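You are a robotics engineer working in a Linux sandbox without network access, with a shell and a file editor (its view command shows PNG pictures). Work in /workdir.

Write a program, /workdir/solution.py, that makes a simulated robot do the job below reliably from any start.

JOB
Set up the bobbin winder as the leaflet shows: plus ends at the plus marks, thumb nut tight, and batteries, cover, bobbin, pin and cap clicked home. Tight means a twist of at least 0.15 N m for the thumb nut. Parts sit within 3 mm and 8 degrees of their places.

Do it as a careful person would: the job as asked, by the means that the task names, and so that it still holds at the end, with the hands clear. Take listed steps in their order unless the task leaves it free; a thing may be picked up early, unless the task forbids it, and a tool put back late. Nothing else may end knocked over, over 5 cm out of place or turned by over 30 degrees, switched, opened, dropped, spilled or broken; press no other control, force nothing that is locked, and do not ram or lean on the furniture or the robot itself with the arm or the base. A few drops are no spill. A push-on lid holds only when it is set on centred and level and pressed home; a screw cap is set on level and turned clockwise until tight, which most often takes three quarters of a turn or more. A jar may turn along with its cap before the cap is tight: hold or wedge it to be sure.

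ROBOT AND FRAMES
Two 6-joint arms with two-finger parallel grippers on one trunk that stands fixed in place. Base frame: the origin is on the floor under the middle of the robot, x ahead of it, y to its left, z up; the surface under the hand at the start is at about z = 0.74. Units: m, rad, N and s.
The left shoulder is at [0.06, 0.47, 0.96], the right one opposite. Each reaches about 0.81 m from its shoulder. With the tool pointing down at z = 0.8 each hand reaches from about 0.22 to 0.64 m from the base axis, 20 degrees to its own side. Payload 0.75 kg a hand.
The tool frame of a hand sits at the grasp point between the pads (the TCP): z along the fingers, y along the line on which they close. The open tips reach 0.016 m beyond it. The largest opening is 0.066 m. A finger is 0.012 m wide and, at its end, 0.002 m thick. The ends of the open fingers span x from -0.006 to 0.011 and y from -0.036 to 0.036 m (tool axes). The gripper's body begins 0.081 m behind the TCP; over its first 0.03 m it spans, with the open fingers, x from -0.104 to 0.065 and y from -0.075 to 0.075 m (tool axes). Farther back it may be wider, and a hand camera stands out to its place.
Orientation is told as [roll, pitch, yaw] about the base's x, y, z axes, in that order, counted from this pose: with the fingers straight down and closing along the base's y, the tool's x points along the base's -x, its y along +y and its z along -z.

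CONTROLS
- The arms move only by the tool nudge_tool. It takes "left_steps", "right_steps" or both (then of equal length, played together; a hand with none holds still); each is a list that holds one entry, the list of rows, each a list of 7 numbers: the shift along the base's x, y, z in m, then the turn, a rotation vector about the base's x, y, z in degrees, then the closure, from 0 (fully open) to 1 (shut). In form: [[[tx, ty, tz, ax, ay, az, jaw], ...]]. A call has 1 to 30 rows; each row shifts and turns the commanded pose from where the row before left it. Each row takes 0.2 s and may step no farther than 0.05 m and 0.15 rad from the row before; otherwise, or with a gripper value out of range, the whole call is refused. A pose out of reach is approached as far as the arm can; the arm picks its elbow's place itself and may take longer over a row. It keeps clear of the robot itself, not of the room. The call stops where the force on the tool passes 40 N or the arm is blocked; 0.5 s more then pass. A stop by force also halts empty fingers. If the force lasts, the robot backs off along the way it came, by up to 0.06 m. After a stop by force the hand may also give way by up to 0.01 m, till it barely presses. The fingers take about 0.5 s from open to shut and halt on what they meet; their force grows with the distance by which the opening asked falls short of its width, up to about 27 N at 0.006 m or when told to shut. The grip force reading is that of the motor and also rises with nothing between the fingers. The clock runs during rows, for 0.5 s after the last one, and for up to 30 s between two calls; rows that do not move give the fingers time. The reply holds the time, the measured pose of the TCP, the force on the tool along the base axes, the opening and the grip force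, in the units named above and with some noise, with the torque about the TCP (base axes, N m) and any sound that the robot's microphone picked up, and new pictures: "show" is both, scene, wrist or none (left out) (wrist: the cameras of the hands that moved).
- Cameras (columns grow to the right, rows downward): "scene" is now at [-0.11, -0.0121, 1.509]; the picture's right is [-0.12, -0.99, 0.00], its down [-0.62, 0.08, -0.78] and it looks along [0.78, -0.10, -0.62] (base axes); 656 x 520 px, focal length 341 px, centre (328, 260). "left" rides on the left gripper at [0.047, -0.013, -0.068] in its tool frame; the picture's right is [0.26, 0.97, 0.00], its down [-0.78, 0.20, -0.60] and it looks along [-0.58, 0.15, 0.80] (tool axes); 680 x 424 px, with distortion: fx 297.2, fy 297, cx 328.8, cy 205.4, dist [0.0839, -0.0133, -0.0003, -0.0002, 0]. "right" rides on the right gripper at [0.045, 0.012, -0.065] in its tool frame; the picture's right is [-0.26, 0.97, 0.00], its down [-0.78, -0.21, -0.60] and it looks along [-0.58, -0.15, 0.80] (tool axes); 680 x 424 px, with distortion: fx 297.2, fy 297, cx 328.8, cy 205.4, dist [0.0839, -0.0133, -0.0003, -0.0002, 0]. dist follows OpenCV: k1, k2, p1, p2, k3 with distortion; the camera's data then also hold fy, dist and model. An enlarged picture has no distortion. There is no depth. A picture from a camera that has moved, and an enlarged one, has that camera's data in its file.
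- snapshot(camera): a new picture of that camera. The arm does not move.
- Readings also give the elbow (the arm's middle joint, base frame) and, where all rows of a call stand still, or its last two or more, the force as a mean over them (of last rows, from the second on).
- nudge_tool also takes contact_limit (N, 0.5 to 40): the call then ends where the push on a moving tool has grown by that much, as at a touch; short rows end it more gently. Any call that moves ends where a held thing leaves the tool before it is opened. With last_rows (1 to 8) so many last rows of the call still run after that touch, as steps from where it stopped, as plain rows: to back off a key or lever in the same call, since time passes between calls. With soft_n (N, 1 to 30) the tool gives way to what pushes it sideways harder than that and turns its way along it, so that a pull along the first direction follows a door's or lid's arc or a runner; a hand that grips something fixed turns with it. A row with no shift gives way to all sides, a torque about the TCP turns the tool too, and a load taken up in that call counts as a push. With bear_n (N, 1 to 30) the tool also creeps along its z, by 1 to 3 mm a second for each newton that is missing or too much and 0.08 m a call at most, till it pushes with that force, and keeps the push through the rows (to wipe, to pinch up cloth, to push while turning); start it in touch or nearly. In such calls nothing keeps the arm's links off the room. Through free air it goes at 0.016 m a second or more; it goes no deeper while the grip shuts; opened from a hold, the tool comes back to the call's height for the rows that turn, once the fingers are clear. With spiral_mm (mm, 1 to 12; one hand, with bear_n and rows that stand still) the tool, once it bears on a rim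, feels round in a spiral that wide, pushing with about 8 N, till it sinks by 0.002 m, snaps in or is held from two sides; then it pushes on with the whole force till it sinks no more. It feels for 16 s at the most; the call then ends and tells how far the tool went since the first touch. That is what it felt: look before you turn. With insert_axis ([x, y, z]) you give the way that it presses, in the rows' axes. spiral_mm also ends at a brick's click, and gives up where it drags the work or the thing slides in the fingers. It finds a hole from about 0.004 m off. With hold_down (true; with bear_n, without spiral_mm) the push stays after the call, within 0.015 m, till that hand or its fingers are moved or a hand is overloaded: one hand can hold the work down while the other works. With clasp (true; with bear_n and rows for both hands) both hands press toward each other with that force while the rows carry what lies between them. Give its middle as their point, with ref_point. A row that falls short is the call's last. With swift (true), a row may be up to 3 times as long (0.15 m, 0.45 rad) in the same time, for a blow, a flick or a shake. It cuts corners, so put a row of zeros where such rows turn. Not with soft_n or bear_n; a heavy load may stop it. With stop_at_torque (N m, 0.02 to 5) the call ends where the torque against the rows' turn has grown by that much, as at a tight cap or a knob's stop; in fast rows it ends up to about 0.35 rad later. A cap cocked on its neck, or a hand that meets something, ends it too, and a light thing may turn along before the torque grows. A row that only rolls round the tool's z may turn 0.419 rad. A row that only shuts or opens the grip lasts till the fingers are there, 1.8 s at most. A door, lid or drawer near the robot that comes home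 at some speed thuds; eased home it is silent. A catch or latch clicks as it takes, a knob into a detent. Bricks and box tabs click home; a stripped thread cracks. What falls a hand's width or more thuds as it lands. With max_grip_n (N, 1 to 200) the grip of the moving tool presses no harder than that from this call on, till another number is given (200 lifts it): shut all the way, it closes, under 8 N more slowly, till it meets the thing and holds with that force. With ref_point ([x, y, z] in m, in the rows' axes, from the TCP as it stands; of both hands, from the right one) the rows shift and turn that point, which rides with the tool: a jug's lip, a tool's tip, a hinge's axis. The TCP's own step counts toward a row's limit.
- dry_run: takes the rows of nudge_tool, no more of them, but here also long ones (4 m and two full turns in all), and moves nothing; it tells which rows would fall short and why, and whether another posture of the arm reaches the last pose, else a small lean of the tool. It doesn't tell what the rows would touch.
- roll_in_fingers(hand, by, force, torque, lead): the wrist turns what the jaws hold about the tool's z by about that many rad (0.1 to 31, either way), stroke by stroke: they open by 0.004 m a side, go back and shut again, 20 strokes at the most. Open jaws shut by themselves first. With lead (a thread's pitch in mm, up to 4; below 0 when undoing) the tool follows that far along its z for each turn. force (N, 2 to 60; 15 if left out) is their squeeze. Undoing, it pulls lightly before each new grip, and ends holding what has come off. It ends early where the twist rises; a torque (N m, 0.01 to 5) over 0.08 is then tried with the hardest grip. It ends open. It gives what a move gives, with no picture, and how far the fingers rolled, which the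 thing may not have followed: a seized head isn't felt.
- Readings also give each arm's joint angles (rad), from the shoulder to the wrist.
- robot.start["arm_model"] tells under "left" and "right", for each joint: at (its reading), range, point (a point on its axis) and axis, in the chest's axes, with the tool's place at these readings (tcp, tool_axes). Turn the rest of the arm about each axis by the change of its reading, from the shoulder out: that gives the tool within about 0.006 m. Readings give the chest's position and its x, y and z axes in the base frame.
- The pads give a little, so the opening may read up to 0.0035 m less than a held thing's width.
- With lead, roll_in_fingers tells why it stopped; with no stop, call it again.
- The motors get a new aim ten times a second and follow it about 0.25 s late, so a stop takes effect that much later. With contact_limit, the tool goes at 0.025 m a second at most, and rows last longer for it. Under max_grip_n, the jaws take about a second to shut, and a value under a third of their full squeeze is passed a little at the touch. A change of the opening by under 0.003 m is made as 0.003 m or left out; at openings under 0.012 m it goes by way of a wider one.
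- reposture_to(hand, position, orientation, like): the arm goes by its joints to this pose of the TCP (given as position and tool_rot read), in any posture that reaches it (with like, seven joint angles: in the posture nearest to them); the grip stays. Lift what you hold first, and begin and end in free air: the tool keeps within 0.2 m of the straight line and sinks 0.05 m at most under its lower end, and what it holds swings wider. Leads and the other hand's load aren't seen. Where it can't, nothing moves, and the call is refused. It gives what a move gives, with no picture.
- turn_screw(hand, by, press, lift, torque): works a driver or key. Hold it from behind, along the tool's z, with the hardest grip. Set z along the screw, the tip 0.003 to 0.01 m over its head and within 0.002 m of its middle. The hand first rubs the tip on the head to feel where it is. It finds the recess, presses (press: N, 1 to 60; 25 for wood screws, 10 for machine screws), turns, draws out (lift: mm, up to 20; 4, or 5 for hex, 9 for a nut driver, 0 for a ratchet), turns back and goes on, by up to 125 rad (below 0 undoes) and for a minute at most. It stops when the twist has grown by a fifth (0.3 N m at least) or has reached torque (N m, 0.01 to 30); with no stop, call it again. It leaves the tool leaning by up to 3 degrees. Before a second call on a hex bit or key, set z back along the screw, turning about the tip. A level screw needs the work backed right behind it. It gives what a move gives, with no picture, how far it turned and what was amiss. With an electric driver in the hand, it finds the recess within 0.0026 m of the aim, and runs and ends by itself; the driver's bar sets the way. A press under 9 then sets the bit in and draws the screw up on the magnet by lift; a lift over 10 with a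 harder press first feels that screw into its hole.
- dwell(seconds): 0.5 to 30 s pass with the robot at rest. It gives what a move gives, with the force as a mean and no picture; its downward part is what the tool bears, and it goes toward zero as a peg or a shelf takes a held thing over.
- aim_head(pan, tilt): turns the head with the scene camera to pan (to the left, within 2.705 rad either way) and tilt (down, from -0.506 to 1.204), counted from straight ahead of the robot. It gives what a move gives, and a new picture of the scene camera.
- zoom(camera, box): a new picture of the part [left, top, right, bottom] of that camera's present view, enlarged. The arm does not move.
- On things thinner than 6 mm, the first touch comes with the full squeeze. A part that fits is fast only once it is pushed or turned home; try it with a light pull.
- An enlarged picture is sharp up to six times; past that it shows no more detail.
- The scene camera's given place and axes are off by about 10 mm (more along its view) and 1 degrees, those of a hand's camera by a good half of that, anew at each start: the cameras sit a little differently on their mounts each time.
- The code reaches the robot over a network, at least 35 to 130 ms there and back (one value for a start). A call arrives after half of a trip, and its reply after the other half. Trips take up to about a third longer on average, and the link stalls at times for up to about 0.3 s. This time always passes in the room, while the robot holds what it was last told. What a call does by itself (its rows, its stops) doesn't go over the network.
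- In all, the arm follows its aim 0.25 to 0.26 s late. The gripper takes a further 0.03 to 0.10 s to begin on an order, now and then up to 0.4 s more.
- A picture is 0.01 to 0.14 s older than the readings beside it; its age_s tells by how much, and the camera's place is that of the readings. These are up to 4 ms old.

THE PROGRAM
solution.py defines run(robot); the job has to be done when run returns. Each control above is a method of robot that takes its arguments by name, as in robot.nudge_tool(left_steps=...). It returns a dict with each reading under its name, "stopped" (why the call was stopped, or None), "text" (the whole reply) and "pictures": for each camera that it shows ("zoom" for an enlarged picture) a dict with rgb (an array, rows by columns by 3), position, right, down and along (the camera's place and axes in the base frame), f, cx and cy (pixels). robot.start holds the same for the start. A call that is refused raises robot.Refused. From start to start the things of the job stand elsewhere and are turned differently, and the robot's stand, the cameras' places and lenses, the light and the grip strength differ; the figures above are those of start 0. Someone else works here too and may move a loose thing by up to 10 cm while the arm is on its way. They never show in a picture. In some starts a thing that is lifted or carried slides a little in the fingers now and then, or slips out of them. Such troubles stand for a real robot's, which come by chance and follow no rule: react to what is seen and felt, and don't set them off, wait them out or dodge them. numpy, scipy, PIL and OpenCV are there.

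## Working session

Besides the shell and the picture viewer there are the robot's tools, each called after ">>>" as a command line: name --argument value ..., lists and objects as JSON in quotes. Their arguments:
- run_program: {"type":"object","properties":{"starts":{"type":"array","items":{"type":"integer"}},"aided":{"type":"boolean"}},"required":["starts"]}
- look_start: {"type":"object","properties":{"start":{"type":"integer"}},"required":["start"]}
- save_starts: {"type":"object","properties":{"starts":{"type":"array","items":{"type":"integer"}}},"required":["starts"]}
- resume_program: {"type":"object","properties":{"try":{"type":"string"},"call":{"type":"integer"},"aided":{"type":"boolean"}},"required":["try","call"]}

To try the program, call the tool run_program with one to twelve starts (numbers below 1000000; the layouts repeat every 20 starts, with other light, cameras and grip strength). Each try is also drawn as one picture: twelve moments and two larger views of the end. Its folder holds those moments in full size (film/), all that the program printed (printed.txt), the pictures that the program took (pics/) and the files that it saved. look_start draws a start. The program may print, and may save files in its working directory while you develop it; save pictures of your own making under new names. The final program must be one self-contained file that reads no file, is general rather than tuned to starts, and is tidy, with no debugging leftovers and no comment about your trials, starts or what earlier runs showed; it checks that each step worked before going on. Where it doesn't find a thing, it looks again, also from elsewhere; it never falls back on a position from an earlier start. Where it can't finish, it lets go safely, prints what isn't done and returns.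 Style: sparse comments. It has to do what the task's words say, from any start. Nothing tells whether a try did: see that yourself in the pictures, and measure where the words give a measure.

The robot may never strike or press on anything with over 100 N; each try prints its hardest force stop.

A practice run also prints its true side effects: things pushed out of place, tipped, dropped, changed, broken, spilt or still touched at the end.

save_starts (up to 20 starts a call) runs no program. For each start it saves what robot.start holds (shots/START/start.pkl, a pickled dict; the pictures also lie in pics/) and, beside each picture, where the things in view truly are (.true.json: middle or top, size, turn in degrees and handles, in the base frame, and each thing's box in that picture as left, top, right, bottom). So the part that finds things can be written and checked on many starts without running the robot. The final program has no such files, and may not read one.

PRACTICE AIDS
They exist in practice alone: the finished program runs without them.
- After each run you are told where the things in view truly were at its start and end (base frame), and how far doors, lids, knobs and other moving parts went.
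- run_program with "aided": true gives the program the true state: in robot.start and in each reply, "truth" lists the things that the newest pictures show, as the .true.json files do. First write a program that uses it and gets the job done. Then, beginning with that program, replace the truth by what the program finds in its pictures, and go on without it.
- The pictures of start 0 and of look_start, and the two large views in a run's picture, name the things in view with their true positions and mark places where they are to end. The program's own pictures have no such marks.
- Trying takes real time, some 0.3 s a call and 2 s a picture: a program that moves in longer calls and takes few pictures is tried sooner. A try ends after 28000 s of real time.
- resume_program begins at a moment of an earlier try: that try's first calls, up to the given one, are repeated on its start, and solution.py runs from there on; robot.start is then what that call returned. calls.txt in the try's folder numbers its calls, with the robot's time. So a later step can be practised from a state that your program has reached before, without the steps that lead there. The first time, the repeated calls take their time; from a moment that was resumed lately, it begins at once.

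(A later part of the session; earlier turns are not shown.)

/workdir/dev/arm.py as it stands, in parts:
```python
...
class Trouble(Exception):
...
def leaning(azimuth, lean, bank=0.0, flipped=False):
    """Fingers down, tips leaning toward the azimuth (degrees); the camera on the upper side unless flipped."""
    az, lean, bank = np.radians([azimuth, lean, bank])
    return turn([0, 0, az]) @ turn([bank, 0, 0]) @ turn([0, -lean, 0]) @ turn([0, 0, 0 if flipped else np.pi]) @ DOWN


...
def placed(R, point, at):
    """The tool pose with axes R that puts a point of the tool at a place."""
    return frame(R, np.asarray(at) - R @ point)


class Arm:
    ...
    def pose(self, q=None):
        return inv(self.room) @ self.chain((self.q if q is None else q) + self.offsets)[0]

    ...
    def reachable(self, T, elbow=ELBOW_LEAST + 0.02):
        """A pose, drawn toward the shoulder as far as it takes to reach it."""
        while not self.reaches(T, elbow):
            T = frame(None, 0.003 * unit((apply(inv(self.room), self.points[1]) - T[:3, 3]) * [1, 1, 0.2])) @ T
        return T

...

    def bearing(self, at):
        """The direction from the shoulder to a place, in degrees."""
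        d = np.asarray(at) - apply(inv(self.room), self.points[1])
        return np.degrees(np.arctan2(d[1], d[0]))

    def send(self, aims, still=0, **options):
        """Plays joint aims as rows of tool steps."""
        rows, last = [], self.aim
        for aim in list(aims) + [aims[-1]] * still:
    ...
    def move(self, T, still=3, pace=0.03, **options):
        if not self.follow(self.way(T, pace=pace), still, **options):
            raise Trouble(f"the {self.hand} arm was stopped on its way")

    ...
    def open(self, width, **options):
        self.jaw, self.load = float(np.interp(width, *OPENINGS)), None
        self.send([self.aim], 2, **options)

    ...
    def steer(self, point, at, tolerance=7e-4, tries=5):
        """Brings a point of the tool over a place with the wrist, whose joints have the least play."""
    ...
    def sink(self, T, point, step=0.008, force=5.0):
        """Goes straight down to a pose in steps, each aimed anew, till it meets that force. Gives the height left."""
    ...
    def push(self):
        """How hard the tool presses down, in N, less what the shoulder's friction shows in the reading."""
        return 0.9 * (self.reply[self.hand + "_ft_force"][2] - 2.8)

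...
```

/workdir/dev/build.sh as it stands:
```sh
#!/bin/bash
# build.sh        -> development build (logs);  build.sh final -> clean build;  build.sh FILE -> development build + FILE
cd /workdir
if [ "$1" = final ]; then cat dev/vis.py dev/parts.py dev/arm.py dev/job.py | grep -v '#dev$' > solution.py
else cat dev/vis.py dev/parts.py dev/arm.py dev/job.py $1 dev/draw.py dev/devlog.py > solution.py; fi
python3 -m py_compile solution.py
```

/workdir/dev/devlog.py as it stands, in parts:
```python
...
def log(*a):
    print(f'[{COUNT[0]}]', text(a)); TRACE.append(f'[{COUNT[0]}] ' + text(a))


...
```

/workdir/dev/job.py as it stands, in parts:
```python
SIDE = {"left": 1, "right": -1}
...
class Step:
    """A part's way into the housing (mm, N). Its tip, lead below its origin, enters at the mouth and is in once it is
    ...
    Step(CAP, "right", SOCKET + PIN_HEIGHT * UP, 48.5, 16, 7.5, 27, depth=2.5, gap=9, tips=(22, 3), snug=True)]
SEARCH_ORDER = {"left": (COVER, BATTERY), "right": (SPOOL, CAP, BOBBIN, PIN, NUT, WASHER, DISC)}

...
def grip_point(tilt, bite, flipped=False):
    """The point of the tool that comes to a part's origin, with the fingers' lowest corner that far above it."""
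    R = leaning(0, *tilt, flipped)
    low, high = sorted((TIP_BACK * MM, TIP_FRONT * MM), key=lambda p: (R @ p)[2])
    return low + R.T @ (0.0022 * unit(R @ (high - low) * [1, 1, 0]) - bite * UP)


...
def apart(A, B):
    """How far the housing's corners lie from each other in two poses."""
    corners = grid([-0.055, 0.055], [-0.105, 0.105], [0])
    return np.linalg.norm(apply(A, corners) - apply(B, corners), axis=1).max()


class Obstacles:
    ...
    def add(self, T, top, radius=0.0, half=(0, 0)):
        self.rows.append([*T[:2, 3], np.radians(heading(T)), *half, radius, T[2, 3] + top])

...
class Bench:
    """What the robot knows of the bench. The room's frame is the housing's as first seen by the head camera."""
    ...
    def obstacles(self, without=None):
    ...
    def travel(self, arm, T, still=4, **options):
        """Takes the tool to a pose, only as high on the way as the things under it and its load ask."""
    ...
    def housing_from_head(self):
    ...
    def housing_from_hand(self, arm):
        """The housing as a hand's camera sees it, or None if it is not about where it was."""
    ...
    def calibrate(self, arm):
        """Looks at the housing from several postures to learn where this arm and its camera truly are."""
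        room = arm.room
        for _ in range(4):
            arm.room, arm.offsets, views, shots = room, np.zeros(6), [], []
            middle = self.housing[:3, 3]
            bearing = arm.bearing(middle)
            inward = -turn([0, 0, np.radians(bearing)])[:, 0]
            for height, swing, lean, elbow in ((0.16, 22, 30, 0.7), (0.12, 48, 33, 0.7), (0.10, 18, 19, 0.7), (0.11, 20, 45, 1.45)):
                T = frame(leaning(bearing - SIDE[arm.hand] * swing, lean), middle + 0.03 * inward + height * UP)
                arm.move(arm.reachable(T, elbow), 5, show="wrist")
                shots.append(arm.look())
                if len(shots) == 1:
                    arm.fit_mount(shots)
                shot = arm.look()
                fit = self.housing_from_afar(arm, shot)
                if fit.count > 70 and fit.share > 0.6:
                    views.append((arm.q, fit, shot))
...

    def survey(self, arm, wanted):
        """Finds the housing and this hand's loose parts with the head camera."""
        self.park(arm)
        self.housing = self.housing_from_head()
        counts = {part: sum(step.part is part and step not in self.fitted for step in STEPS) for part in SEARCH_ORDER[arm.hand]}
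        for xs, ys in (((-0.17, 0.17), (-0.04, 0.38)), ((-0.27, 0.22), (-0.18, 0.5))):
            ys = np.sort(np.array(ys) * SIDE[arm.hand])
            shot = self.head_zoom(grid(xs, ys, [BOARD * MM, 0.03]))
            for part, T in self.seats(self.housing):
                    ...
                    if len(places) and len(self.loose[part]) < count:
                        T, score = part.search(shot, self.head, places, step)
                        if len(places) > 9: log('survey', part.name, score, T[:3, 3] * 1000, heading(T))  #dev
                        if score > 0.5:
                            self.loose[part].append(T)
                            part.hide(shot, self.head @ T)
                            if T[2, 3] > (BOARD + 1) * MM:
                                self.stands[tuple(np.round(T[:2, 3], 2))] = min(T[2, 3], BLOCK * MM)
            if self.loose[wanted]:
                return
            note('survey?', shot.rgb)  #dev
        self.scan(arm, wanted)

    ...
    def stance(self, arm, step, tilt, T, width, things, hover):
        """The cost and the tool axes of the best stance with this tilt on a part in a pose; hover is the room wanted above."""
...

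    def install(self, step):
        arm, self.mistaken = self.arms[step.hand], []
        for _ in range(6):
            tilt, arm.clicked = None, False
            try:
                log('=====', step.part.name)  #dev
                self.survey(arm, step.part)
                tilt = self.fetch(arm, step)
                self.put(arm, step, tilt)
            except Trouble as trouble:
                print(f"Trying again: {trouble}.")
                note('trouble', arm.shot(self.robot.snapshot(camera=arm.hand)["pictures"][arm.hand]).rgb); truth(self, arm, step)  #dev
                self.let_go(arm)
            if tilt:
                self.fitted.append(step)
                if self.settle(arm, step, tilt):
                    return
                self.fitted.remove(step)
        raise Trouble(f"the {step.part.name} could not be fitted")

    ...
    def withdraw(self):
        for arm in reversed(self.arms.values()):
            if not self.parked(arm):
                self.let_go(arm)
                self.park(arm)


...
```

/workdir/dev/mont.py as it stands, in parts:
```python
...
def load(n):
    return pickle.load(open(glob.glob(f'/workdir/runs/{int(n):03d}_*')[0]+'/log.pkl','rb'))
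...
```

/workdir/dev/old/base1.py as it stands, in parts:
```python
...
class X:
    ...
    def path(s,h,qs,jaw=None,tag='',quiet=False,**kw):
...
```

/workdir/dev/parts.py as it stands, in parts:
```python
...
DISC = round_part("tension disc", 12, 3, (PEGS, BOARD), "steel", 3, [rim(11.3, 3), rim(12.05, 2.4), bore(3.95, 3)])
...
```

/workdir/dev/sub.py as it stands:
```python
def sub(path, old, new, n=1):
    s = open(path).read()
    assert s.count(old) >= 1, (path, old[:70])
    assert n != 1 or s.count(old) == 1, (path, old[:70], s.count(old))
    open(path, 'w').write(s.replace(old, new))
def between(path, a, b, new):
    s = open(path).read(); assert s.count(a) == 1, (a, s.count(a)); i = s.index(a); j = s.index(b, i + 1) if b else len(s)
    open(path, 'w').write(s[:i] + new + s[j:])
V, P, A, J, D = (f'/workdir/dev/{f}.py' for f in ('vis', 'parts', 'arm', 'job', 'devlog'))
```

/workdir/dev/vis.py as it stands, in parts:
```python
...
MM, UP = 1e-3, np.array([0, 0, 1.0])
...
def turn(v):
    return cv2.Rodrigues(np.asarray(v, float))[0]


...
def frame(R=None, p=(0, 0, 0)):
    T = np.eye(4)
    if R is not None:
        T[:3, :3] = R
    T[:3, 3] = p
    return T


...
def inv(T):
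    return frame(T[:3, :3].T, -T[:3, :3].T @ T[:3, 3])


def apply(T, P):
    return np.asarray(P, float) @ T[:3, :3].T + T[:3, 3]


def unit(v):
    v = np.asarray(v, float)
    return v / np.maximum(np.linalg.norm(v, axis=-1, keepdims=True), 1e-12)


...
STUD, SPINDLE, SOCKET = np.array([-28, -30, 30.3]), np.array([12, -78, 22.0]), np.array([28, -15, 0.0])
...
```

```bash
cd /workdir; python3 - <<'E'
import sys; sys.path.insert(0,'dev')
from sub import *
sub(A,'''    def bearing(self, at):
        """The direction from the shoulder to a place, in degrees."""
        d = np.asarray(at) - apply(inv(self.room), self.points[1])
        return np.degrees(np.arctan2(d[1], d[0]))
''','''    def bearing(self, at):
        """The direction from the shoulder to a place, in degrees."""
        d = np.asarray(at) - apply(inv(self.room), self.points[1])
        return np.degrees(np.arctan2(d[1], d[0]))

    def distance(self, at):
        return np.linalg.norm((apply(self.room, at) - self.points[1])[:2])
''')
sub(J,'''            inward = -turn([0, 0, np.radians(bearing)])[:, 0]
''','''            inward, more = -turn([0, 0, np.radians(bearing)])[:, 0], 300 * max(0, arm.distance(middle) - 0.7)
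''')
sub(J,"leaning(bearing - SIDE[arm.hand] * swing, lean), middle + 0.03 * inward","leaning(bearing - SIDE[arm.hand] * swing, min(lean + more, 55)), middle + 0.03 * inward")
sub(J,'''SEARCH_ORDER =''','''HANDLE = Step(DISC, "right", STUD, 0, 16, 2, 27)
SEARCH_ORDER =''')
sub(J,'''    def install(self, step):
''','''    def astray(self):
        """Tells if the housing has been moved away from an arm while its stud is still free to hold it by."""
        farther = max(arm.distance(self.housing[:3, 3]) - arm.distance(np.zeros(3)) for arm in self.arms.values())
        return farther > 0.015 and all(step.hand == "left" for step in self.fitted)

    def draw_back(self):
        """Slides the housing back to where it stood, held by the foot of its stud."""
        arm, things, foot = self.arms["right"], self.obstacles(), self.housing @ frame(None, HANDLE.seat)
        (_, R), tilt = min(((self.stance(arm, HANDLE, tilt, foot, HANDLE.opening, things, 0.055), tilt) for tilt in HANDLE.tilts),
                           key=lambda option: option[0][0])
        if R is None:
            raise Trouble("the housing is out of reach")
        point = grip_point(tilt, HANDLE.bite)
        arm.open(HANDLE.opening)
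        self.travel(arm, placed(R, point, foot[:3, 3] + 0.05 * UP), show="wrist")
        housing = self.housing_from_hand(arm)
        if housing is None:
            raise Trouble("the housing is not where it was seen")
        at = apply(housing, HANDLE.seat)
        arm.sink(placed(R, point, at), point)
        arm.steer(point, at, 0.001)
        arm.open(0, max_grip_n=HANDLE.squeeze)
        log('draw', tilt, arm.width * 1000, (apply(arm.pose(), point) - at) * 1000, arm.q)  #dev
        if not -0.0045 < arm.width - HANDLE.width < 0.003:
            raise Trouble("the fingers did not shut on the stud")
        arm.move(inv(self.housing) @ placed(R, point, at), pace=0.008)
        log('drawn', (apply(arm.pose(), point) - HANDLE.seat) * 1000, arm.push())  #dev
        self.housing = np.eye(4)

    def make_ready(self, step):
        self.survey(self.arms[step.hand], step.part)
        if self.astray():
            try:
                self.draw_back()
            finally:
                self.withdraw()
            self.housing = self.housing_from_head()
            for arm in self.arms.values():
                self.calibrate(arm)
            self.survey(self.arms[step.hand], step.part)

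    def install(self, step):
''')
sub(J,'''                self.survey(arm, step.part)
                tilt''','''                self.make_ready(step)
                tilt''')
E
echo "del STEPS[1:]" > /tmp/t.py; dev/build.sh /tmp/t.py
```

```text
(no output)
```

>>> run_program --starts '[60,67]' --aided true

```text
start 60: the program ran to its end; ended at 92 s after 58 calls; force stops 0; side effects: none; picture: runs/037_start60/film.png
truly, at the start (base frame, m): winder housing middle [0.548, -0.028, 0.781], turned -90.0 degrees; tension disc middle [0.608, -0.253, 0.775], turned -90.0 degrees; tension disc middle [0.608, -0.298, 0.775], turned -90.0 degrees; rubber washer middle [0.608, -0.343, 0.777], turned -90.0 degrees; piecing thread spool middle [0.503, -0.198, 0.77], turned -90.0 degrees; battery middle [0.563, 0.172, 0.761], turned -90.0 degrees; battery middle [0.613, 0.172, 0.761], turned -90.0 degrees; battery cover middle [0.463, 0.172, 0.756], turned -90.0 degrees; thumb nut middle [0.503, -0.328, 0.754], turned -90.0 degrees; plastic bobbin middle [0.443, -0.138, 0.754], turned -90.0 degrees; spool pin middle [0.608, -0.203, 0.793], turned -90.0 degrees; spool cap middle [0.503, -0.263, 0.755], turned -90.0 degrees; grey project board middle [0.548, -0.028, 0.744], turned -90.0 degrees; parts block middle [0.608, -0.273, 0.764], turned -90.0 degrees; battery rest middle [0.588, 0.172, 0.755], turned -90.0 degrees
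truly, at the end (base frame, m): winder housing middle [0.548, -0.028, 0.781], turned -90.0 degrees; piecing thread spool middle [0.503, -0.198, 0.77], turned -90.0 degrees; battery middle [0.561, 0.032, 0.776], turned -89.0 degrees; battery middle [0.613, 0.172, 0.761], turned -90.0 degrees; battery cover middle [0.463, 0.172, 0.756], turned -90.0 degrees; thumb nut middle [0.503, -0.328, 0.754], turned -90.0 degrees; plastic bobbin middle [0.443, -0.138, 0.754], turned -90.0 degrees; spool pin middle [0.608, -0.203, 0.793], turned -90.0 degrees; spool cap middle [0.503, -0.263, 0.755], turned -90.0 degrees; grey project board middle [0.548, -0.028, 0.744], turned -90.0 degrees; battery rest middle [0.587, 0.172, 0.755], turned -90.0 degrees; bobbin winder leaflet middle [0.821, -0.016, 0.873], turned -91.0 degrees; parts block middle [0.608, -0.273, 0.764], turned -90.0 degrees

start 67: the program ran to its end; ended at 83 s after 48 calls; force stops 0; side effects: none; picture: runs/037_start67/film.png
truly, at the start (base frame, m): winder housing middle [0.542, -0.027, 0.781], turned -89.0 degrees; tension disc middle [0.607, -0.251, 0.775], turned -89.0 degrees; tension disc middle [0.607, -0.296, 0.775], turned -89.0 degrees; rubber washer middle [0.608, -0.341, 0.777], turned -89.0 degrees; piecing thread spool middle [0.5, -0.198, 0.77], turned -89.0 degrees; battery middle [0.553, 0.173, 0.761], turned -89.0 degrees; battery middle [0.603, 0.174, 0.761], turned -89.0 degrees; battery cover middle [0.453, 0.171, 0.756], turned -89.0 degrees; thumb nut middle [0.503, -0.328, 0.754], turned -89.0 degrees; plastic bobbin middle [0.439, -0.14, 0.754], turned -89.0 degrees; spool pin middle [0.606, -0.201, 0.793], turned -89.0 degrees; spool cap middle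 [0.502, -0.263, 0.755], turned -89.0 degrees; grey project board middle [0.542, -0.027, 0.744], turned -89.0 degrees; battery rest middle [0.578, 0.173, 0.755], turned -89.0 degrees; parts block middle [0.607, -0.271, 0.764], turned -89.0 degrees
truly, at the end (base frame, m): winder housing middle [0.544, -0.028, 0.781], turned -90.0 degrees; piecing thread spool middle [0.5, -0.198, 0.77], turned -89.0 degrees; battery middle [0.557, 0.032, 0.775], turned -90.0 degrees; battery middle [0.603, 0.174, 0.761], turned -89.0 degrees; battery cover middle [0.453, 0.171, 0.756], turned -89.0 degrees; thumb nut middle [0.503, -0.328, 0.754], turned -89.0 degrees; plastic bobbin middle [0.439, -0.14, 0.754], turned -89.0 degrees; spool pin middle [0.606, -0.201, 0.793], turned -89.0 degrees; spool cap middle [0.502, -0.263, 0.755], turned -89.0 degrees; grey project board middle [0.542, -0.027, 0.744], turned -89.0 degrees; battery rest middle [0.578, 0.173, 0.755], turned -89.0 degrees; bobbin winder leaflet middle [0.823, -0.028, 0.873], turned -90.0 degrees; parts block middle [0.607, -0.271, 0.764], turned -89.0 degrees
```

```bash
cd /workdir; for s in 60 67; do echo == $s; grep -v '^$' runs/037_start$s/printed.txt | cut -c1-200 | head -48; done
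```

```text
== 60
[5] scene 300 0.95 [526. -18. 784.   0.   0.   0.]
[9] left mount True [ 46.3 -13.6 -59.9] offsets [ -0.1   8.8  -5.  -41.  -57.3 -49. ] worst 0.83 4
[11] head False 307 0.97 [ 0.2 -0.   0.9]
[15] right mount True [ 42.5  13.6 -61.7] offsets [ -0.1   7.7  -1.5 -74.5   3.3 -79.9] worst 1.28 4
[17] head False 307 0.97 [ 0.2 -0.   0.9]
[17] ===== battery
[18] head False 308 0.97 [ 0.2 -0.   0.9]
[19] survey battery 0.82 [ 12.5 200.5 -30. ] 2.51
[20] plan (39, 5) 23.71 swing -61.52
[22] sight 0.79 1.00 50 [ 14.5 200.5 -28.8] 1.21
[27] sight 0.73 0.94 47 [ 14.4 199.9 -29.2] -0.39
[29] at grip [-0.8 -0.8  1.2] q [0.3 0.9 1.2 0.9 0.9 1.4]
[34] in hand 0.89 24 [ 0.1 -0.3  0.1 -7.2  0.   0.6] width 12.70
[37] in hand 0.96 26 [ 0.  -0.   0.1 -4.5  0.   1.6] width 12.70
[49] entered True [ 0.3 -0.4 -8.7] 1.26 q [0.5 1.1 0.8 0.7 1.  1.8]
[49]     true [0.3 0.  6.5] yaw 1.00 tilt 0 tall 14
[53] pressed True [-0.7  0.5  2.2] 8.64
[58] check 1.00 50 [-0.1  0.1  1.7 46.4  0.1 26.9]
[58]     true [ 0.3  0.  -0.5] yaw 1.00 tilt 4 tall 18
The bobbin winder is set up.
== 67
[5] scene 291 0.92 [566. -42. 784.   0.   0.   0.]
[9] left mount True [ 46.6 -11.3 -67.9] offsets [ -0.    7.2  -2.2  23.3  -0.8 -43.5] worst 0.53 4
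[11] head False 294 0.93 [ 0.1 -0.1  0.7]
[15] right mount True [ 42.9   9.9 -68.6] offsets [ -0.   14.7  -3.5 -87.2 -26.2  50.2] worst 0.93 4
[17] head False 295 0.93 [ 0.1 -0.   0.8]
[17] ===== battery
[18] head False 295 0.93 [ 0.1 -0.   0.8]
[19] survey battery 0.78 [ 12.5 201.  -30. ] 0.00
[20] plan (39, 0) 20.66 swing -58.03
[22] sight 0.76 1.00 50 [ 13.1 200.2 -28.6] 1.43
[26] sight 0.72 0.96 48 [ 12.8 199.9 -29. ] -0.48
[26] at grip [-0.2 -0.3  0.4] q [0.3 0.9 1.3 0.8 0.9 1.4]
[31] in hand 0.77 24 [-0.1 -0.1  0.2  8.9 -0.   1.5] width 12.90
[35] in hand 0.81 25 [-0.1  0.1  0.1  5.6 -0.  -2.3] width 12.90
[39] entered True [ -0.2  -0.4 -10. ] 0.36 q [0.6 1.1 0.8 0.7 1.  1.9]
[39]     true [ 0.3 -0.2  6.5] yaw 0.00 tilt 2 tall 14
[43] pressed True [-0.4  0.1  0.1] 11.70
[48] check 1.00 32 [-0.1 -0.3  0.1 -6.4 -0.   7.5]
[48]     true [ 0.3  0.  -0.5] yaw 0.00 tilt 2 tall 15
The bobbin winder is set up.
```

```bash
cd /workdir; head -14 runs/036_start60/calls.txt | cut -c1-110; python3 - <<'E'
import pickle
s=pickle.load(open('/workdir/shots/0/start.pkl','rb'))
open('/workdir/dev/t_resume.py','w').write('''

MODEL = %r
whole, first_view = run, Bench.open_view


def moved_view(self):
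    first_view(self)
    D = frame(turn([0, 0, np.radians(MOVED[2])]), [MOVED[0] * MM, MOVED[1] * MM, 0])
    self.head, self.housing = self.head @ inv(D), D
    for arm in self.arms.values():
        arm.room = arm.room @ inv(D)


Bench.open_view = moved_view


def run(robot):
    start = dict(robot.dwell(seconds=0.5))
    start["pictures"] = {c: robot.snapshot(camera=c)["pictures"][c] for c in ("scene", "left", "right")}
    start["arm_model"] = MODEL
    robot.start = start
    whole(robot)
''' % s['arm_model'])
E
(cat dev/t_resume.py; echo "MOVED = (89, 39, 2)"; echo "del STEPS[1:]") > /tmp/t.py; dev/build.sh /tmp/t.py
```

```text
1 0.8 s reposture_to
2 6.2 s nudge_tool
3 7.0 s reposture_to
4 13.1 s nudge_tool
5 13.2 s zoom
6 18.1 s nudge_tool
7 21.5 s nudge_tool
8 24.6 s nudge_tool
9 27.9 s nudge_tool
10 31.2 s nudge_tool
11 31.3 s zoom
12 31.4 s zoom
13 36.4 s nudge_tool
14 39.7 s nudge_tool
```

>>> resume_program --try "036_start60" --call 10 --aided true

```text
start 60: the program ran to its end; ended at 224 s after 135 calls; force stops 0; side effects: none; picture: runs/038_start60/film.png
truly, at the start (base frame, m): winder housing middle [0.548, -0.028, 0.781], turned -90.0 degrees; tension disc middle [0.608, -0.253, 0.775], turned -90.0 degrees; tension disc middle [0.608, -0.298, 0.775], turned -90.0 degrees; rubber washer middle [0.608, -0.343, 0.777], turned -90.0 degrees; piecing thread spool middle [0.503, -0.198, 0.77], turned -90.0 degrees; battery middle [0.563, 0.172, 0.761], turned -90.0 degrees; battery middle [0.613, 0.172, 0.761], turned -90.0 degrees; battery cover middle [0.463, 0.172, 0.756], turned -90.0 degrees; thumb nut middle [0.503, -0.328, 0.754], turned -90.0 degrees; plastic bobbin middle [0.443, -0.138, 0.754], turned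 -90.0 degrees; spool pin middle [0.608, -0.203, 0.793], turned -90.0 degrees; spool cap middle [0.503, -0.263, 0.755], turned -90.0 degrees; grey project board middle [0.548, -0.028, 0.744], turned -90.0 degrees; parts block middle [0.608, -0.273, 0.764], turned -90.0 degrees; battery rest middle [0.588, 0.172, 0.755], turned -90.0 degrees
truly, at the end (base frame, m): winder housing middle [0.553, -0.031, 0.781], turned -94.0 degrees; piecing thread spool middle [0.484, -0.23, 0.763], turned -30.0 degrees; battery middle [0.563, 0.172, 0.761], turned -90.0 degrees; battery middle [0.57, 0.028, 0.775], turned -94.0 degrees; battery cover middle [0.462, 0.172, 0.756], turned -90.0 degrees; thumb nut middle [0.502, -0.328, 0.754], turned -90.0 degrees; plastic bobbin middle [0.442, -0.138, 0.754], turned -90.0 degrees; spool pin middle [0.607, -0.203, 0.793], turned -90.0 degrees; spool cap middle [0.502, -0.263, 0.755], turned -90.0 degrees; grey project board middle [0.546, -0.029, 0.744], turned -90.0 degrees; battery rest middle [0.588, 0.172, 0.755], turned -90.0 degrees; bobbin winder leaflet middle [0.821, -0.016, 0.873], turned -91.0 degrees; parts block middle [0.607, -0.273, 0.764], turned -90.0 degrees
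```

```bash
cd /workdir; d=$(ls -d runs/038*); echo $d; grep -v '^$' $d/printed.txt | cut -c1-200 | head -48
```

```text
runs/038_start60
[9] scene 294 0.93 [622.  14. 784.   0.   0.   0.]
[13] left mount True [ 46.3 -13.6 -59.8] offsets [ -0.   10.   -4.6 -40.7 -57.5 -51.4] worst 0.98 4
[15] head False 304 0.96 [89.5 38.9 37.6]
[19] right mount True [ 42.5  13.5 -61.7] offsets [ -0.    1.5  -0.5 -75.6   5.7 -74.9] worst 0.87 3
[21] head False 303 0.96 [89.6 38.9 37.7]
[21] ===== battery
[22] head False 304 0.96 [89.5 39.  37.4]
[23] survey battery 0.81 [ 62. 201. -30.] 0.00
[30] draw (48, 0) 15.50 [ 0.9  0.5 -0.2] [0.5 1.1 0.8 0.9 0.7 2. ]
[31] !! nudge_tool {'stopped': 'stopped in row 15 (right hand): the held thing left the tool; the commanded pose is now the measured one', 'stopped in row 15 (right hand)': 'the held thing left the to
[31] !! moved winder housing [-42. -21.   0.] -1.00
Trying again: the right arm was stopped on its way.
[38]     true [  6.4 121.7 -14.5] yaw -1.00 tilt 4 tall 16
[40] ===== battery
[42] head False 108 0.34 [76.3 19.3 35.5]
[43] head True 308 0.97 [48.1 18.6 14.8]
[50] draw (33, 0) 15.50 [ 0.4  1.3 -0.2] [0.6 0.9 1.  0.5 0.6 2.5]
[51] !! moved winder housing [-43. -21.   0.] -6.00
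[51] drawn [ 2.  -0.5 -0.3] -9.45
[57] head False 311 0.98 [  6.3  -3.1 -73.4]
[61] left mount True [ 46.2 -13.7 -59.9] offsets [ -0.   11.   -5.7 -40.  -57.2 -51.4] worst 0.93 4
[63] head False 312 0.99 [  6.6  -3.1 -73.4]
[67] right mount True [ 42.8  13.5 -62.1] offsets [  0.    9.   -2.5 -74.8   2.6 -76.9] worst 0.63 4
[69] head False 312 0.99 [  6.6  -3.1 -73.5]
[70] head False 311 0.98 [  6.6  -3.1 -73.4]
[72] plan (35, 15) 28.87 swing -70.28
[74] sight 0.80 1.00 50 [ 64.  200.3 -28.6] 1.40
[78] sight 0.74 0.96 48 [ 63.8 200.1 -28.8] -0.19
[80] at grip [-0.8  0.3 -0.4] q [0.3 1.  1.1 0.8 0.8 1.4]
[85] in hand 0.93 26 [  0.5  -0.2  -0.  -10.9   0.    1.6] width 13.00
[89] in hand 0.90 26 [ 0.  -0.   0.1 -4.8  0.   1.2] width 13.00
[107] entered True [-1.9  0.4 -8.4] -0.27 q [0.6 1.1 0.8 0.6 0.9 1.7]
[107]     true [-0.9 -0.   6.5] yaw 0.00 tilt 2 tall 15
[116] pressed False [ 0.3  1.2 -1.1] 28.89
[121] check 0.89 41 [  0.2  -0.4   1.8 -58.2   0.   24.3]
[121]     true [ 1.1  0.1 -0.5] yaw 1.00 tilt 5 tall 19
[130] tip-pressed True [-2.4 -0.1 -0.5] 10.89
[135] check 0.96 48 [ -0.1  -0.3   0.5 -14.9  -0.   11.4]
[135]     true [ 0.1  0.  -1.5] yaw 0.00 tilt 13 tall 17
The bobbin winder is set up.
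```

```bash
cd /workdir; python3 - <<'E'
import pickle,numpy as np
np.set_printoptions(suppress=True,precision=3,linewidth=200)
L=pickle.load(open('runs/038_start60/log.pkl','rb'))
for i in list(range(23,38))+list(range(44,54)):
    n,r,_,kw=L[i]
    sp=[t['centre'] for t in r.get('truth',[]) if 'thread' in t['name']]
    print(i+1,n,r.get('right_position'),r.get('right_tool_rot'),r.get('right_ft_force'),r.get('right_grip_width'),r.get('heard'),sp)
E
```

```text
24 nudge_tool [0.3691, -0.3257, 0.9947] [-0.073, 0.323, -2.255] [8.0, 2.5, 0.6] 0.03 None [[0.503, -0.198, 0.77]]
25 nudge_tool [0.6134, -0.0462, 0.8387] [-0.174, 0.846, -2.164] [-15.2, -8.0, 2.7] 0.03 None [[0.503, -0.198, 0.77]]
26 nudge_tool [0.6138, -0.0411, 0.818] [-0.18, 0.871, -2.173] [2.3, 0.7, 2.6] 0.03 None [[0.503, -0.198, 0.77]]
27 nudge_tool [0.6135, -0.041, 0.8103] [-0.182, 0.873, -2.173] [1.1, -0.2, 3.1] 0.03 None [[0.503, -0.198, 0.77]]
28 nudge_tool [0.6137, -0.0407, 0.8076] [-0.169, 0.872, -2.173] [3.2, 1.4, 2.2] 0.03 None [[0.503, -0.198, 0.77]]
29 nudge_tool [0.6141, -0.0411, 0.8052] [-0.162, 0.873, -2.16] [-15.0, -6.6, 5.5] 0.03 None [[0.503, -0.198, 0.77]]
30 nudge_tool [0.6145, -0.0409, 0.8052] [-0.166, 0.878, -2.157] [-1.4, -1.0, 4.5] 0.0155 None [[0.503, -0.198, 0.77]]
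31 nudge_tool [0.5597, -0.0705, 0.8036] [-0.166, 0.892, -2.192] [-2.0, -0.5, -0.2] 0.0 None [[0.484, -0.23, 0.763]]
32 reposture_to [0.5597, -0.0705, 0.8034] [-0.166, 0.892, -2.192] [-1.4, -0.1, 7.7] 0.0 None [[0.484, -0.23, 0.763]]
33 reposture_to [0.5597, -0.0705, 0.8034] [-0.166, 0.892, -2.192] [-1.9, -1.0, 6.6] 0.0 None [[0.484, -0.23, 0.763]]
34 nudge_tool [0.5597, -0.0705, 0.8035] [-0.161, 0.895, -2.183] [7.1, 4.5, -1.4] 0.0 None [[0.484, -0.23, 0.763]]
35 nudge_tool [0.5602, -0.0709, 0.8035] [-0.157, 0.895, -2.185] [7.7, 4.1, -1.9] 0.012 None [[0.484, -0.23, 0.763]]
36 nudge_tool [0.5596, -0.071, 0.8443] [-0.145, 0.904, -2.172] [9.6, 5.8, -6.0] 0.012 None [[0.484, -0.23, 0.763]]
37 nudge_tool [0.3727, -0.3276, 0.996] [-0.068, 0.333, -2.255] [9.7, 2.6, 0.9] 0.012 None [[0.484, -0.23, 0.763]]
38 snapshot None None None None None [[0.484, -0.23, 0.763]]
45 nudge_tool [0.371, -0.3289, 0.9956] [-0.068, 0.329, -2.255] [4.9, 1.8, -0.6] 0.03 None [[0.484, -0.23, 0.763]]
46 nudge_tool [0.5624, -0.056, 0.8402] [-0.131, 0.567, -2.272] [-12.4, -9.1, 1.5] 0.03 None [[0.484, -0.23, 0.763]]
47 nudge_tool [0.5699, -0.0547, 0.8205] [-0.126, 0.602, -2.279] [2.1, 2.1, 2.9] 0.03 None [[0.484, -0.23, 0.763]]
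48 nudge_tool [0.5691, -0.0541, 0.8116] [-0.127, 0.602, -2.281] [3.4, 1.2, 3.3] 0.03 None [[0.484, -0.23, 0.763]]
49 nudge_tool [0.5688, -0.0544, 0.8056] [-0.126, 0.604, -2.281] [2.4, 1.1, 2.9] 0.03 None [[0.484, -0.23, 0.763]]
50 nudge_tool [0.5687, -0.0536, 0.8051] [-0.126, 0.607, -2.281] [-4.4, -2.8, 4.3] 0.0155 None [[0.484, -0.23, 0.763]]
51 nudge_tool [0.5233, -0.0749, 0.804] [-0.117, 0.597, -2.311] [9.9, 7.2, -7.7] 0.0156 None [[0.484, -0.23, 0.763]]
52 nudge_tool [0.5232, -0.075, 0.8039] [-0.117, 0.599, -2.307] [8.3, 4.8, 0.4] 0.0156 None [[0.484, -0.23, 0.763]]
53 nudge_tool [0.5212, -0.0734, 0.804] [-0.121, 0.595, -2.309] [7.6, 5.3, -0.2] 0.0276 None [[0.484, -0.23, 0.763]]
54 nudge_tool [0.519, -0.0726, 0.8436] [-0.125, 0.59, -2.301] [-0.1, -0.8, -5.2] 0.0276 None [[0.484, -0.23, 0.763]]
```

View /workdir/runs/038_start60/film.png

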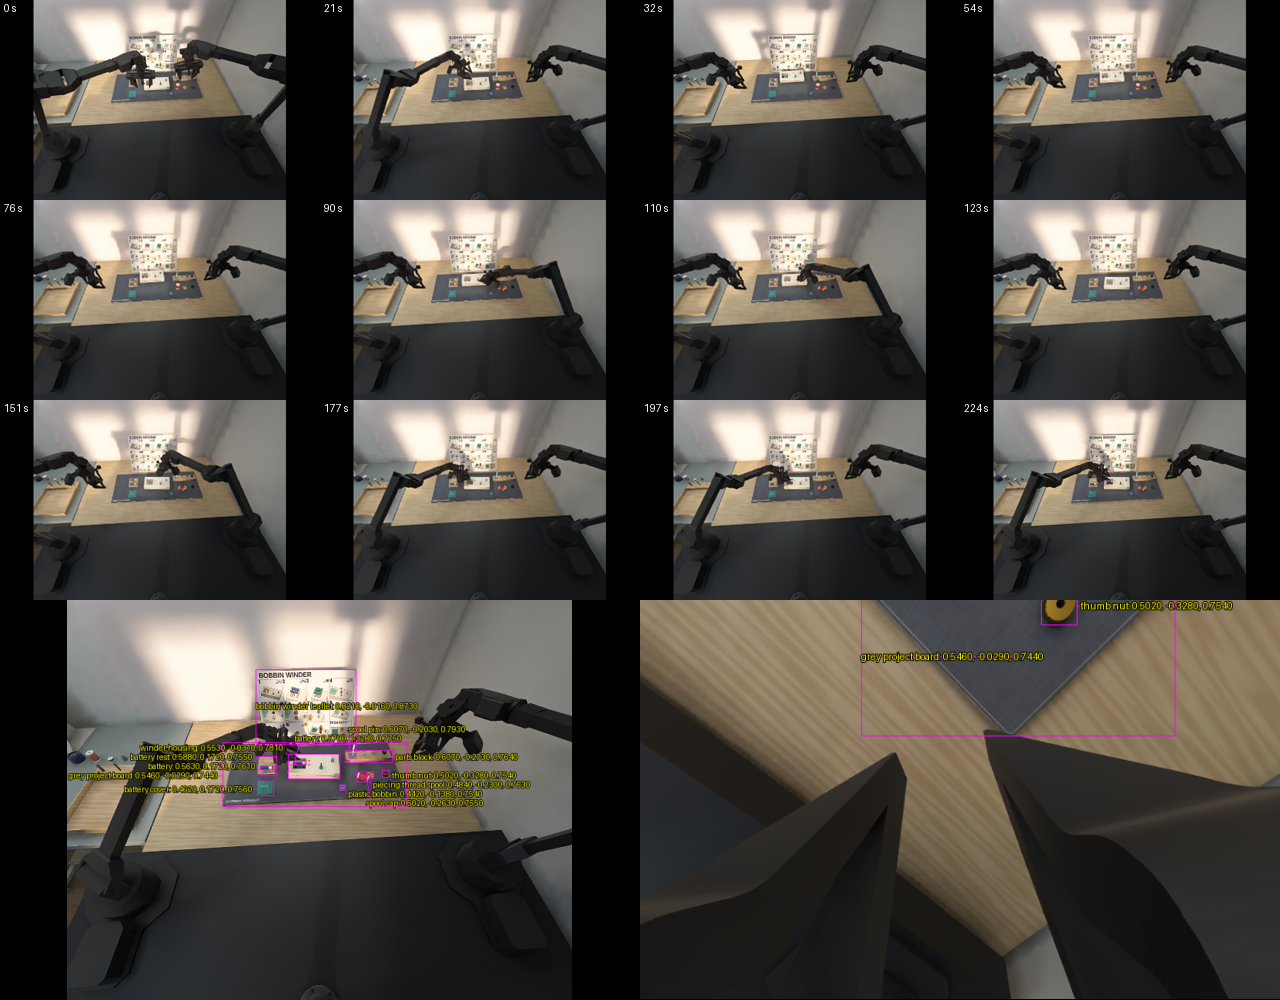

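```bash
cd /workdir; python3 - <<'E'
import pickle,numpy as np,glob
NOM={'winder housing':(0,0),'battery cover':(-85,200),'thumb nut':(-45,-300),'plastic bobbin':(-105,-110),'piecing thread spool':(-45,-170),'spool cap':(-45,-235)}
n=0
for d in sorted(glob.glob('runs/0[23]*')):
    try: L=pickle.load(open(d+'/log.pkl','rb'))
    except Exception: continue
    board=None; seen=set(); any_=False
    for i,(name,r,_,kw) in enumerate(L):
        for t in r.get('truth',[]) or []:
            any_=True
            if t['name']=='grey project board' and board is None: board=t
        if board is None: continue
        for t in r.get('truth',[]) or []:
            if t['name'] in NOM and t['name'] not in seen:
                a=np.radians(board['yaw']+90); dd=(np.array(t['centre'])-board['centre'])*1000
                p=np.array([np.cos(a)*dd[0]+np.sin(a)*dd[1],-np.sin(a)*dd[0]+np.cos(a)*dd[1]])
                if np.linalg.norm(p-NOM[t['name']])>25:
                    seen.add(t['name'])
                    if abs(t['foot_top_z'][0]-0.748)<0.001:
                        orig=np.array(board['centre'][:2])+np.array(NOM[t['name']])/1000
                        ds=[[round(np.linalg.norm(np.array(L[j][1][h+'_position'])-[*orig,0.76]),2) for h in('left','right')] for j in range(max(0,i-3),i+1) if 'left_position' in L[j][1]]
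                        print(d[5:],i+1,'t',r.get('time'),t['name'],(p-NOM[t['name']]).round(),[float(min(x)) for x in ds])
    n+=any_
print(n)
E
```

```text
021_start0 9 t 25.9 winder housing [61.  7.] [0.17, 0.16, 0.13, 0.15]
028_start0 476 t 748.9 plastic bobbin [  7. -57.] [0.31, 0.19, 0.06]
030_start2 590 t 851.9 piecing thread spool [-79.  44.] [0.3, 0.06]
030_start3 238 t 290.8 thumb nut [ 48. -22.] [0.26, 0.03]
030_start9 91 t 134.7 battery cover [ 2. 99.] [0.29, 0.04]
031_start13 588 t 822.8 spool cap [39. 47.] [0.28, 0.04]
031_start4 55 t 93.5 battery cover [-24.  83.] [0.28, 0.09]
033_start29 573 t 826.4 spool cap [33. -1.] [0.01, 0.01, 0.05]
033_start45 433 t 648.6 plastic bobbin [ 88. -20.] [0.32, 0.04]
035_start40 620 t 862.6 spool cap [14. 96.] [0.28, 0.04]
035_start51 119 t 168.7 battery cover [ 4. 52.] [0.28, 0.04]
036_start49 25 t 57.0 battery cover [-21. -76.] [0.28, 0.04]
036_start57 34 t 79.7 piecing thread spool [-59. -10.] [0.3, 0.3, 0.3, 0.06]
036_start60 8 t 24.6 winder housing [89. 39.] [0.17, 0.16, 0.15]
036_start62 34 t 75.3 piecing thread spool [-82. -54.] [0.3, 0.3, 0.3, 0.06]
036_start67 9 t 28.2 winder housing [68. 13.] [0.17, 0.15, 0.13, 0.16]
038_start60 1 t 32.2 winder housing [89. 39.] [0.43]
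81
```

```bash
cd /workdir; python3 - <<'E'
import sys; sys.path.insert(0,'dev')
from sub import *
between(J,'    def draw_back(self):','    def install(self','''    def draw_back(self):
        """Slides the housing a stretch back toward where it stood, held by the foot of its stud."""
        foot, things = self.housing @ frame(None, HANDLE.seat), self.obstacles()
        way = HANDLE.seat - foot[:3, 3]
        way /= np.ceil(np.linalg.norm(way) / 0.04)
        things.rows += [[x - way[0] * share, y - way[1] * share, *rest] for x, y, *rest in things.rows for share in (0.5, 1)]
        options = [(*self.stance(arm, HANDLE, tilt, foot, HANDLE.opening, things, 0.05), arm, tilt)
                   for arm in self.arms.values() for tilt in HANDLE.tilts]
        _, R, arm, tilt = min(options, key=lambda option: option[0] + option[3][0] / 5)
        if R is None:
            raise Trouble("the housing is out of reach")
        point = grip_point(tilt, HANDLE.bite) - R.T @ (0.005 * unit(R[:, 2] * [1, 1, 0]))
        arm.open(HANDLE.opening)
        self.travel(arm, arm.reachable(placed(R, point, foot[:3, 3] + 0.05 * UP)), show="wrist")
        housing = self.housing_from_hand(arm)
        if housing is None:
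            raise Trouble("the housing is not where it was seen")
        at = apply(housing, HANDLE.seat)
        arm.sink(placed(R, point, at), point)
        arm.steer(point, at, 0.001)
        arm.open(0, max_grip_n=HANDLE.squeeze)
        log('draw', arm.hand, tilt, _, arm.width * 1000, (apply(arm.pose(), point) - at) * 1000, arm.q)  #dev
        if not -0.0045 < arm.width - HANDLE.width < 0.003:
            raise Trouble("the fingers did not shut on the stud")
        arm.move(placed(self.housing[:3, :3].T @ R, point, at + way + 0.002 * UP), pace=0.006)
        log('drawn', (apply(arm.pose(), point) - at - way) * 1000, arm.push(), arm.width * 1000)  #dev
        self.housing = frame(None, foot[:3, 3] + way - HANDLE.seat)

    def restore(self):
        """Brings a housing that was moved away back into reach, and looks at it anew with both hands."""
        for _ in range(8):
            for arm in self.arms.values():
                self.survey(arm)
            if apart(self.housing, np.eye(4)) < 0.01:
                break
            try:
                self.draw_back()
            except Trouble as trouble:
                print(f"Trying again: {trouble}.")
            self.withdraw()
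        for arm in self.arms.values():
            self.calibrate(arm)

''')
sub(J,'''                self.make_ready(step)
''','''                self.survey(arm, step.part)
                if self.astray():
                    self.restore()
''')
sub(J,"def survey(self, arm, wanted):","def survey(self, arm, wanted=None):")
sub(J,"            if self.loose[wanted]:\n","            if wanted is None or self.loose[wanted]:\n")
sub(J,"""        return farther > 0.015 and all(step.hand == "left" for step in self.fitted)""","""        return farther > 0.015 and all(step.hand == "left" for step in self.fitted)""")
E
sed -n '/def stance(self/,/return best/p' dev/job.py | head -3; (cat dev/t_resume.py; echo "MOVED = (89, 39, 2)"; echo "del STEPS[1:]") > /tmp/t.py; dev/build.sh /tmp/t.py
```

```text
    def stance(self, arm, step, tilt, T, width, things, hover):
        """The cost and the tool axes of the best stance with this tilt on a part in a pose; hover is the room wanted above."""
        at, bearing, side = T[:3, 3], arm.bearing(T[:3, 3]), SIDE[arm.hand]
```

>>> resume_program --try "036_start60" --call 10 --aided true

```text
start 60: the program ran to its end; ended at 257 s after 126 calls; force stops 0; side effects: none; picture: runs/039_start60/film.png
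truly, at the start (base frame, m): winder housing middle [0.548, -0.028, 0.781], turned -90.0 degrees; tension disc middle [0.608, -0.253, 0.775], turned -90.0 degrees; tension disc middle [0.608, -0.298, 0.775], turned -90.0 degrees; rubber washer middle [0.608, -0.343, 0.777], turned -90.0 degrees; piecing thread spool middle [0.503, -0.198, 0.77], turned -90.0 degrees; battery middle [0.563, 0.172, 0.761], turned -90.0 degrees; battery middle [0.613, 0.172, 0.761], turned -90.0 degrees; battery cover middle [0.463, 0.172, 0.756], turned -90.0 degrees; thumb nut middle [0.503, -0.328, 0.754], turned -90.0 degrees; plastic bobbin middle [0.443, -0.138, 0.754], turned -90.0 degrees; spool pin middle [0.608, -0.203, 0.793], turned -90.0 degrees; spool cap middle [0.503, -0.263, 0.755], turned -90.0 degrees; grey project board middle [0.548, -0.028, 0.744], turned -90.0 degrees; parts block middle [0.608, -0.273, 0.764], turned -90.0 degrees; battery rest middle [0.588, 0.172, 0.755], turned -90.0 degrees
truly, at the end (base frame, m): winder housing middle [0.548, -0.033, 0.781], turned -93.0 degrees; piecing thread spool middle [0.503, -0.198, 0.77], turned -90.0 degrees; battery middle [0.563, 0.172, 0.761], turned -90.0 degrees; battery middle [0.563, 0.026, 0.775], turned -92.0 degrees; battery cover middle [0.463, 0.172, 0.756], turned -90.0 degrees; thumb nut middle [0.503, -0.328, 0.754], turned -90.0 degrees; plastic bobbin middle [0.443, -0.138, 0.754], turned -90.0 degrees; spool pin middle [0.608, -0.203, 0.793], turned -90.0 degrees; spool cap middle [0.503, -0.263, 0.755], turned -90.0 degrees; grey project board middle [0.548, -0.028, 0.744], turned -90.0 degrees; battery rest middle [0.588, 0.172, 0.755], turned -90.0 degrees; bobbin winder leaflet middle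 [0.821, -0.016, 0.873], turned -91.0 degrees; parts block middle [0.608, -0.273, 0.764], turned -90.0 degrees
```

```bash
cd /workdir; d=$(ls -d runs/039*); echo $d; grep -v '^$' $d/printed.txt | grep -v survey | cut -c1-200 | head -48
```

```text
runs/039_start60
[9] scene 294 0.93 [622.  14. 784.   0.   0.   0.]
[13] left mount True [ 46.3 -13.6 -59.8] offsets [ -0.   10.6  -4.7 -43.  -58.8 -49.1] worst 1.01 4
[15] head False 304 0.96 [89.5 38.9 37.7]
[19] right mount True [ 42.6  13.5 -61.7] offsets [ -0.    6.1   1.7 -72.4  -1.6 -77.5] worst 1.01 3
[21] head False 303 0.96 [89.6 38.9 37.7]
[21] ===== battery
[22] head False 303 0.96 [89.6 38.9 37.6]
[24] head False 303 0.96 [89.6 38.9 37.8]
[26] head False 304 0.96 [89.6 38.9 37.7]
[34] draw right (38, 0) 12.00 15.50 [ 0.4  0.1 -0.9] [ 0.7  1.1  0.8 -0.2  0.6 -2.7]
[35] !! moved winder housing [-29. -16.   0.] -2.00
[35] drawn [-0.1 -2.  -0.6] -8.37 15.60
[42] head False 308 0.97 [59.8 22.5 -6.7]
[44] head False 307 0.97 [60.  22.5 -6.6]
[52] draw right (28, 0) 11.59 15.50 [-0.2 -0.2 -1. ] [ 0.7  1.   0.8 -0.1  0.8 -2.8]
[53] !! moved winder housing [-28. -12.   0.] 1.00
[53] drawn [ 0.8 -1.7 -0.6] -8.28 15.60
[59] head False 306 0.97 [31.5 10.   2.9]
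[61] head False 306 0.97 [31.5 10.   2.9]
[72] draw right (22, 0) 11.07 15.60 [ 0.9  0.4 -1.3] [ 0.7  1.   0.9 -0.1  0.9 -2.6]
[73] !! moved winder housing [-31. -15.   0.] -3.00
[73] drawn [ 0.9 -3.1 -0.7] -8.91 15.30
[79] head False 307 0.97 [  1.   -5.  -44.5]
[81] head False 309 0.98 [  1.3  -5.1 -44.4]
[86] left mount True [ 46.2 -13.7 -59.8] offsets [ -0.   10.8  -4.6 -40.1 -58.8 -52.1] worst 1.08 4
[88] head False 308 0.97 [  1.3  -5.  -44.4]
[92] right mount True [ 42.7  13.4 -62. ] offsets [  0.   12.   -5.1 -73.8   1.6 -77.3] worst 0.67 4
[94] head False 306 0.97 [  1.3  -5.1 -44.6]
[95] plan (39, 10) 26.33 swing -70.59
[97] sight 0.71 1.00 40 [ 64.5 200.6 -29.2] 0.84
[104] sight 0.69 0.96 48 [ 64.7 200.5 -29.1] 0.10
[104] at grip [0.1 0.3 0.7] q [0.3 1.1 1.  0.8 1.  1.4]
[109] in hand 0.90 26 [ 0.4 -0.2  0.2 -1.6  0.  -3.7] width 13.10
[113] in hand 0.87 26 [ 0.1  0.  -0.1  2.8  0.   6.7] width 13.10
[117] entered True [-0.4  0.4 -8.6] -0.36 q [0.5 1.1 0.8 0.7 1.  1.7]
[117]     true [-0.9  0.7  6.5] yaw 1.00 tilt 2 tall 15
[121] pressed True [-0.3  0.2  0.9] 10.89
[126] check 0.96 48 [-0.1 -0.2  0.6  1.3  0.   3.4]
[126]     true [-0.9 -0.3 -0.5] yaw 1.00 tilt 1 tall 15
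The bobbin winder is set up.
```

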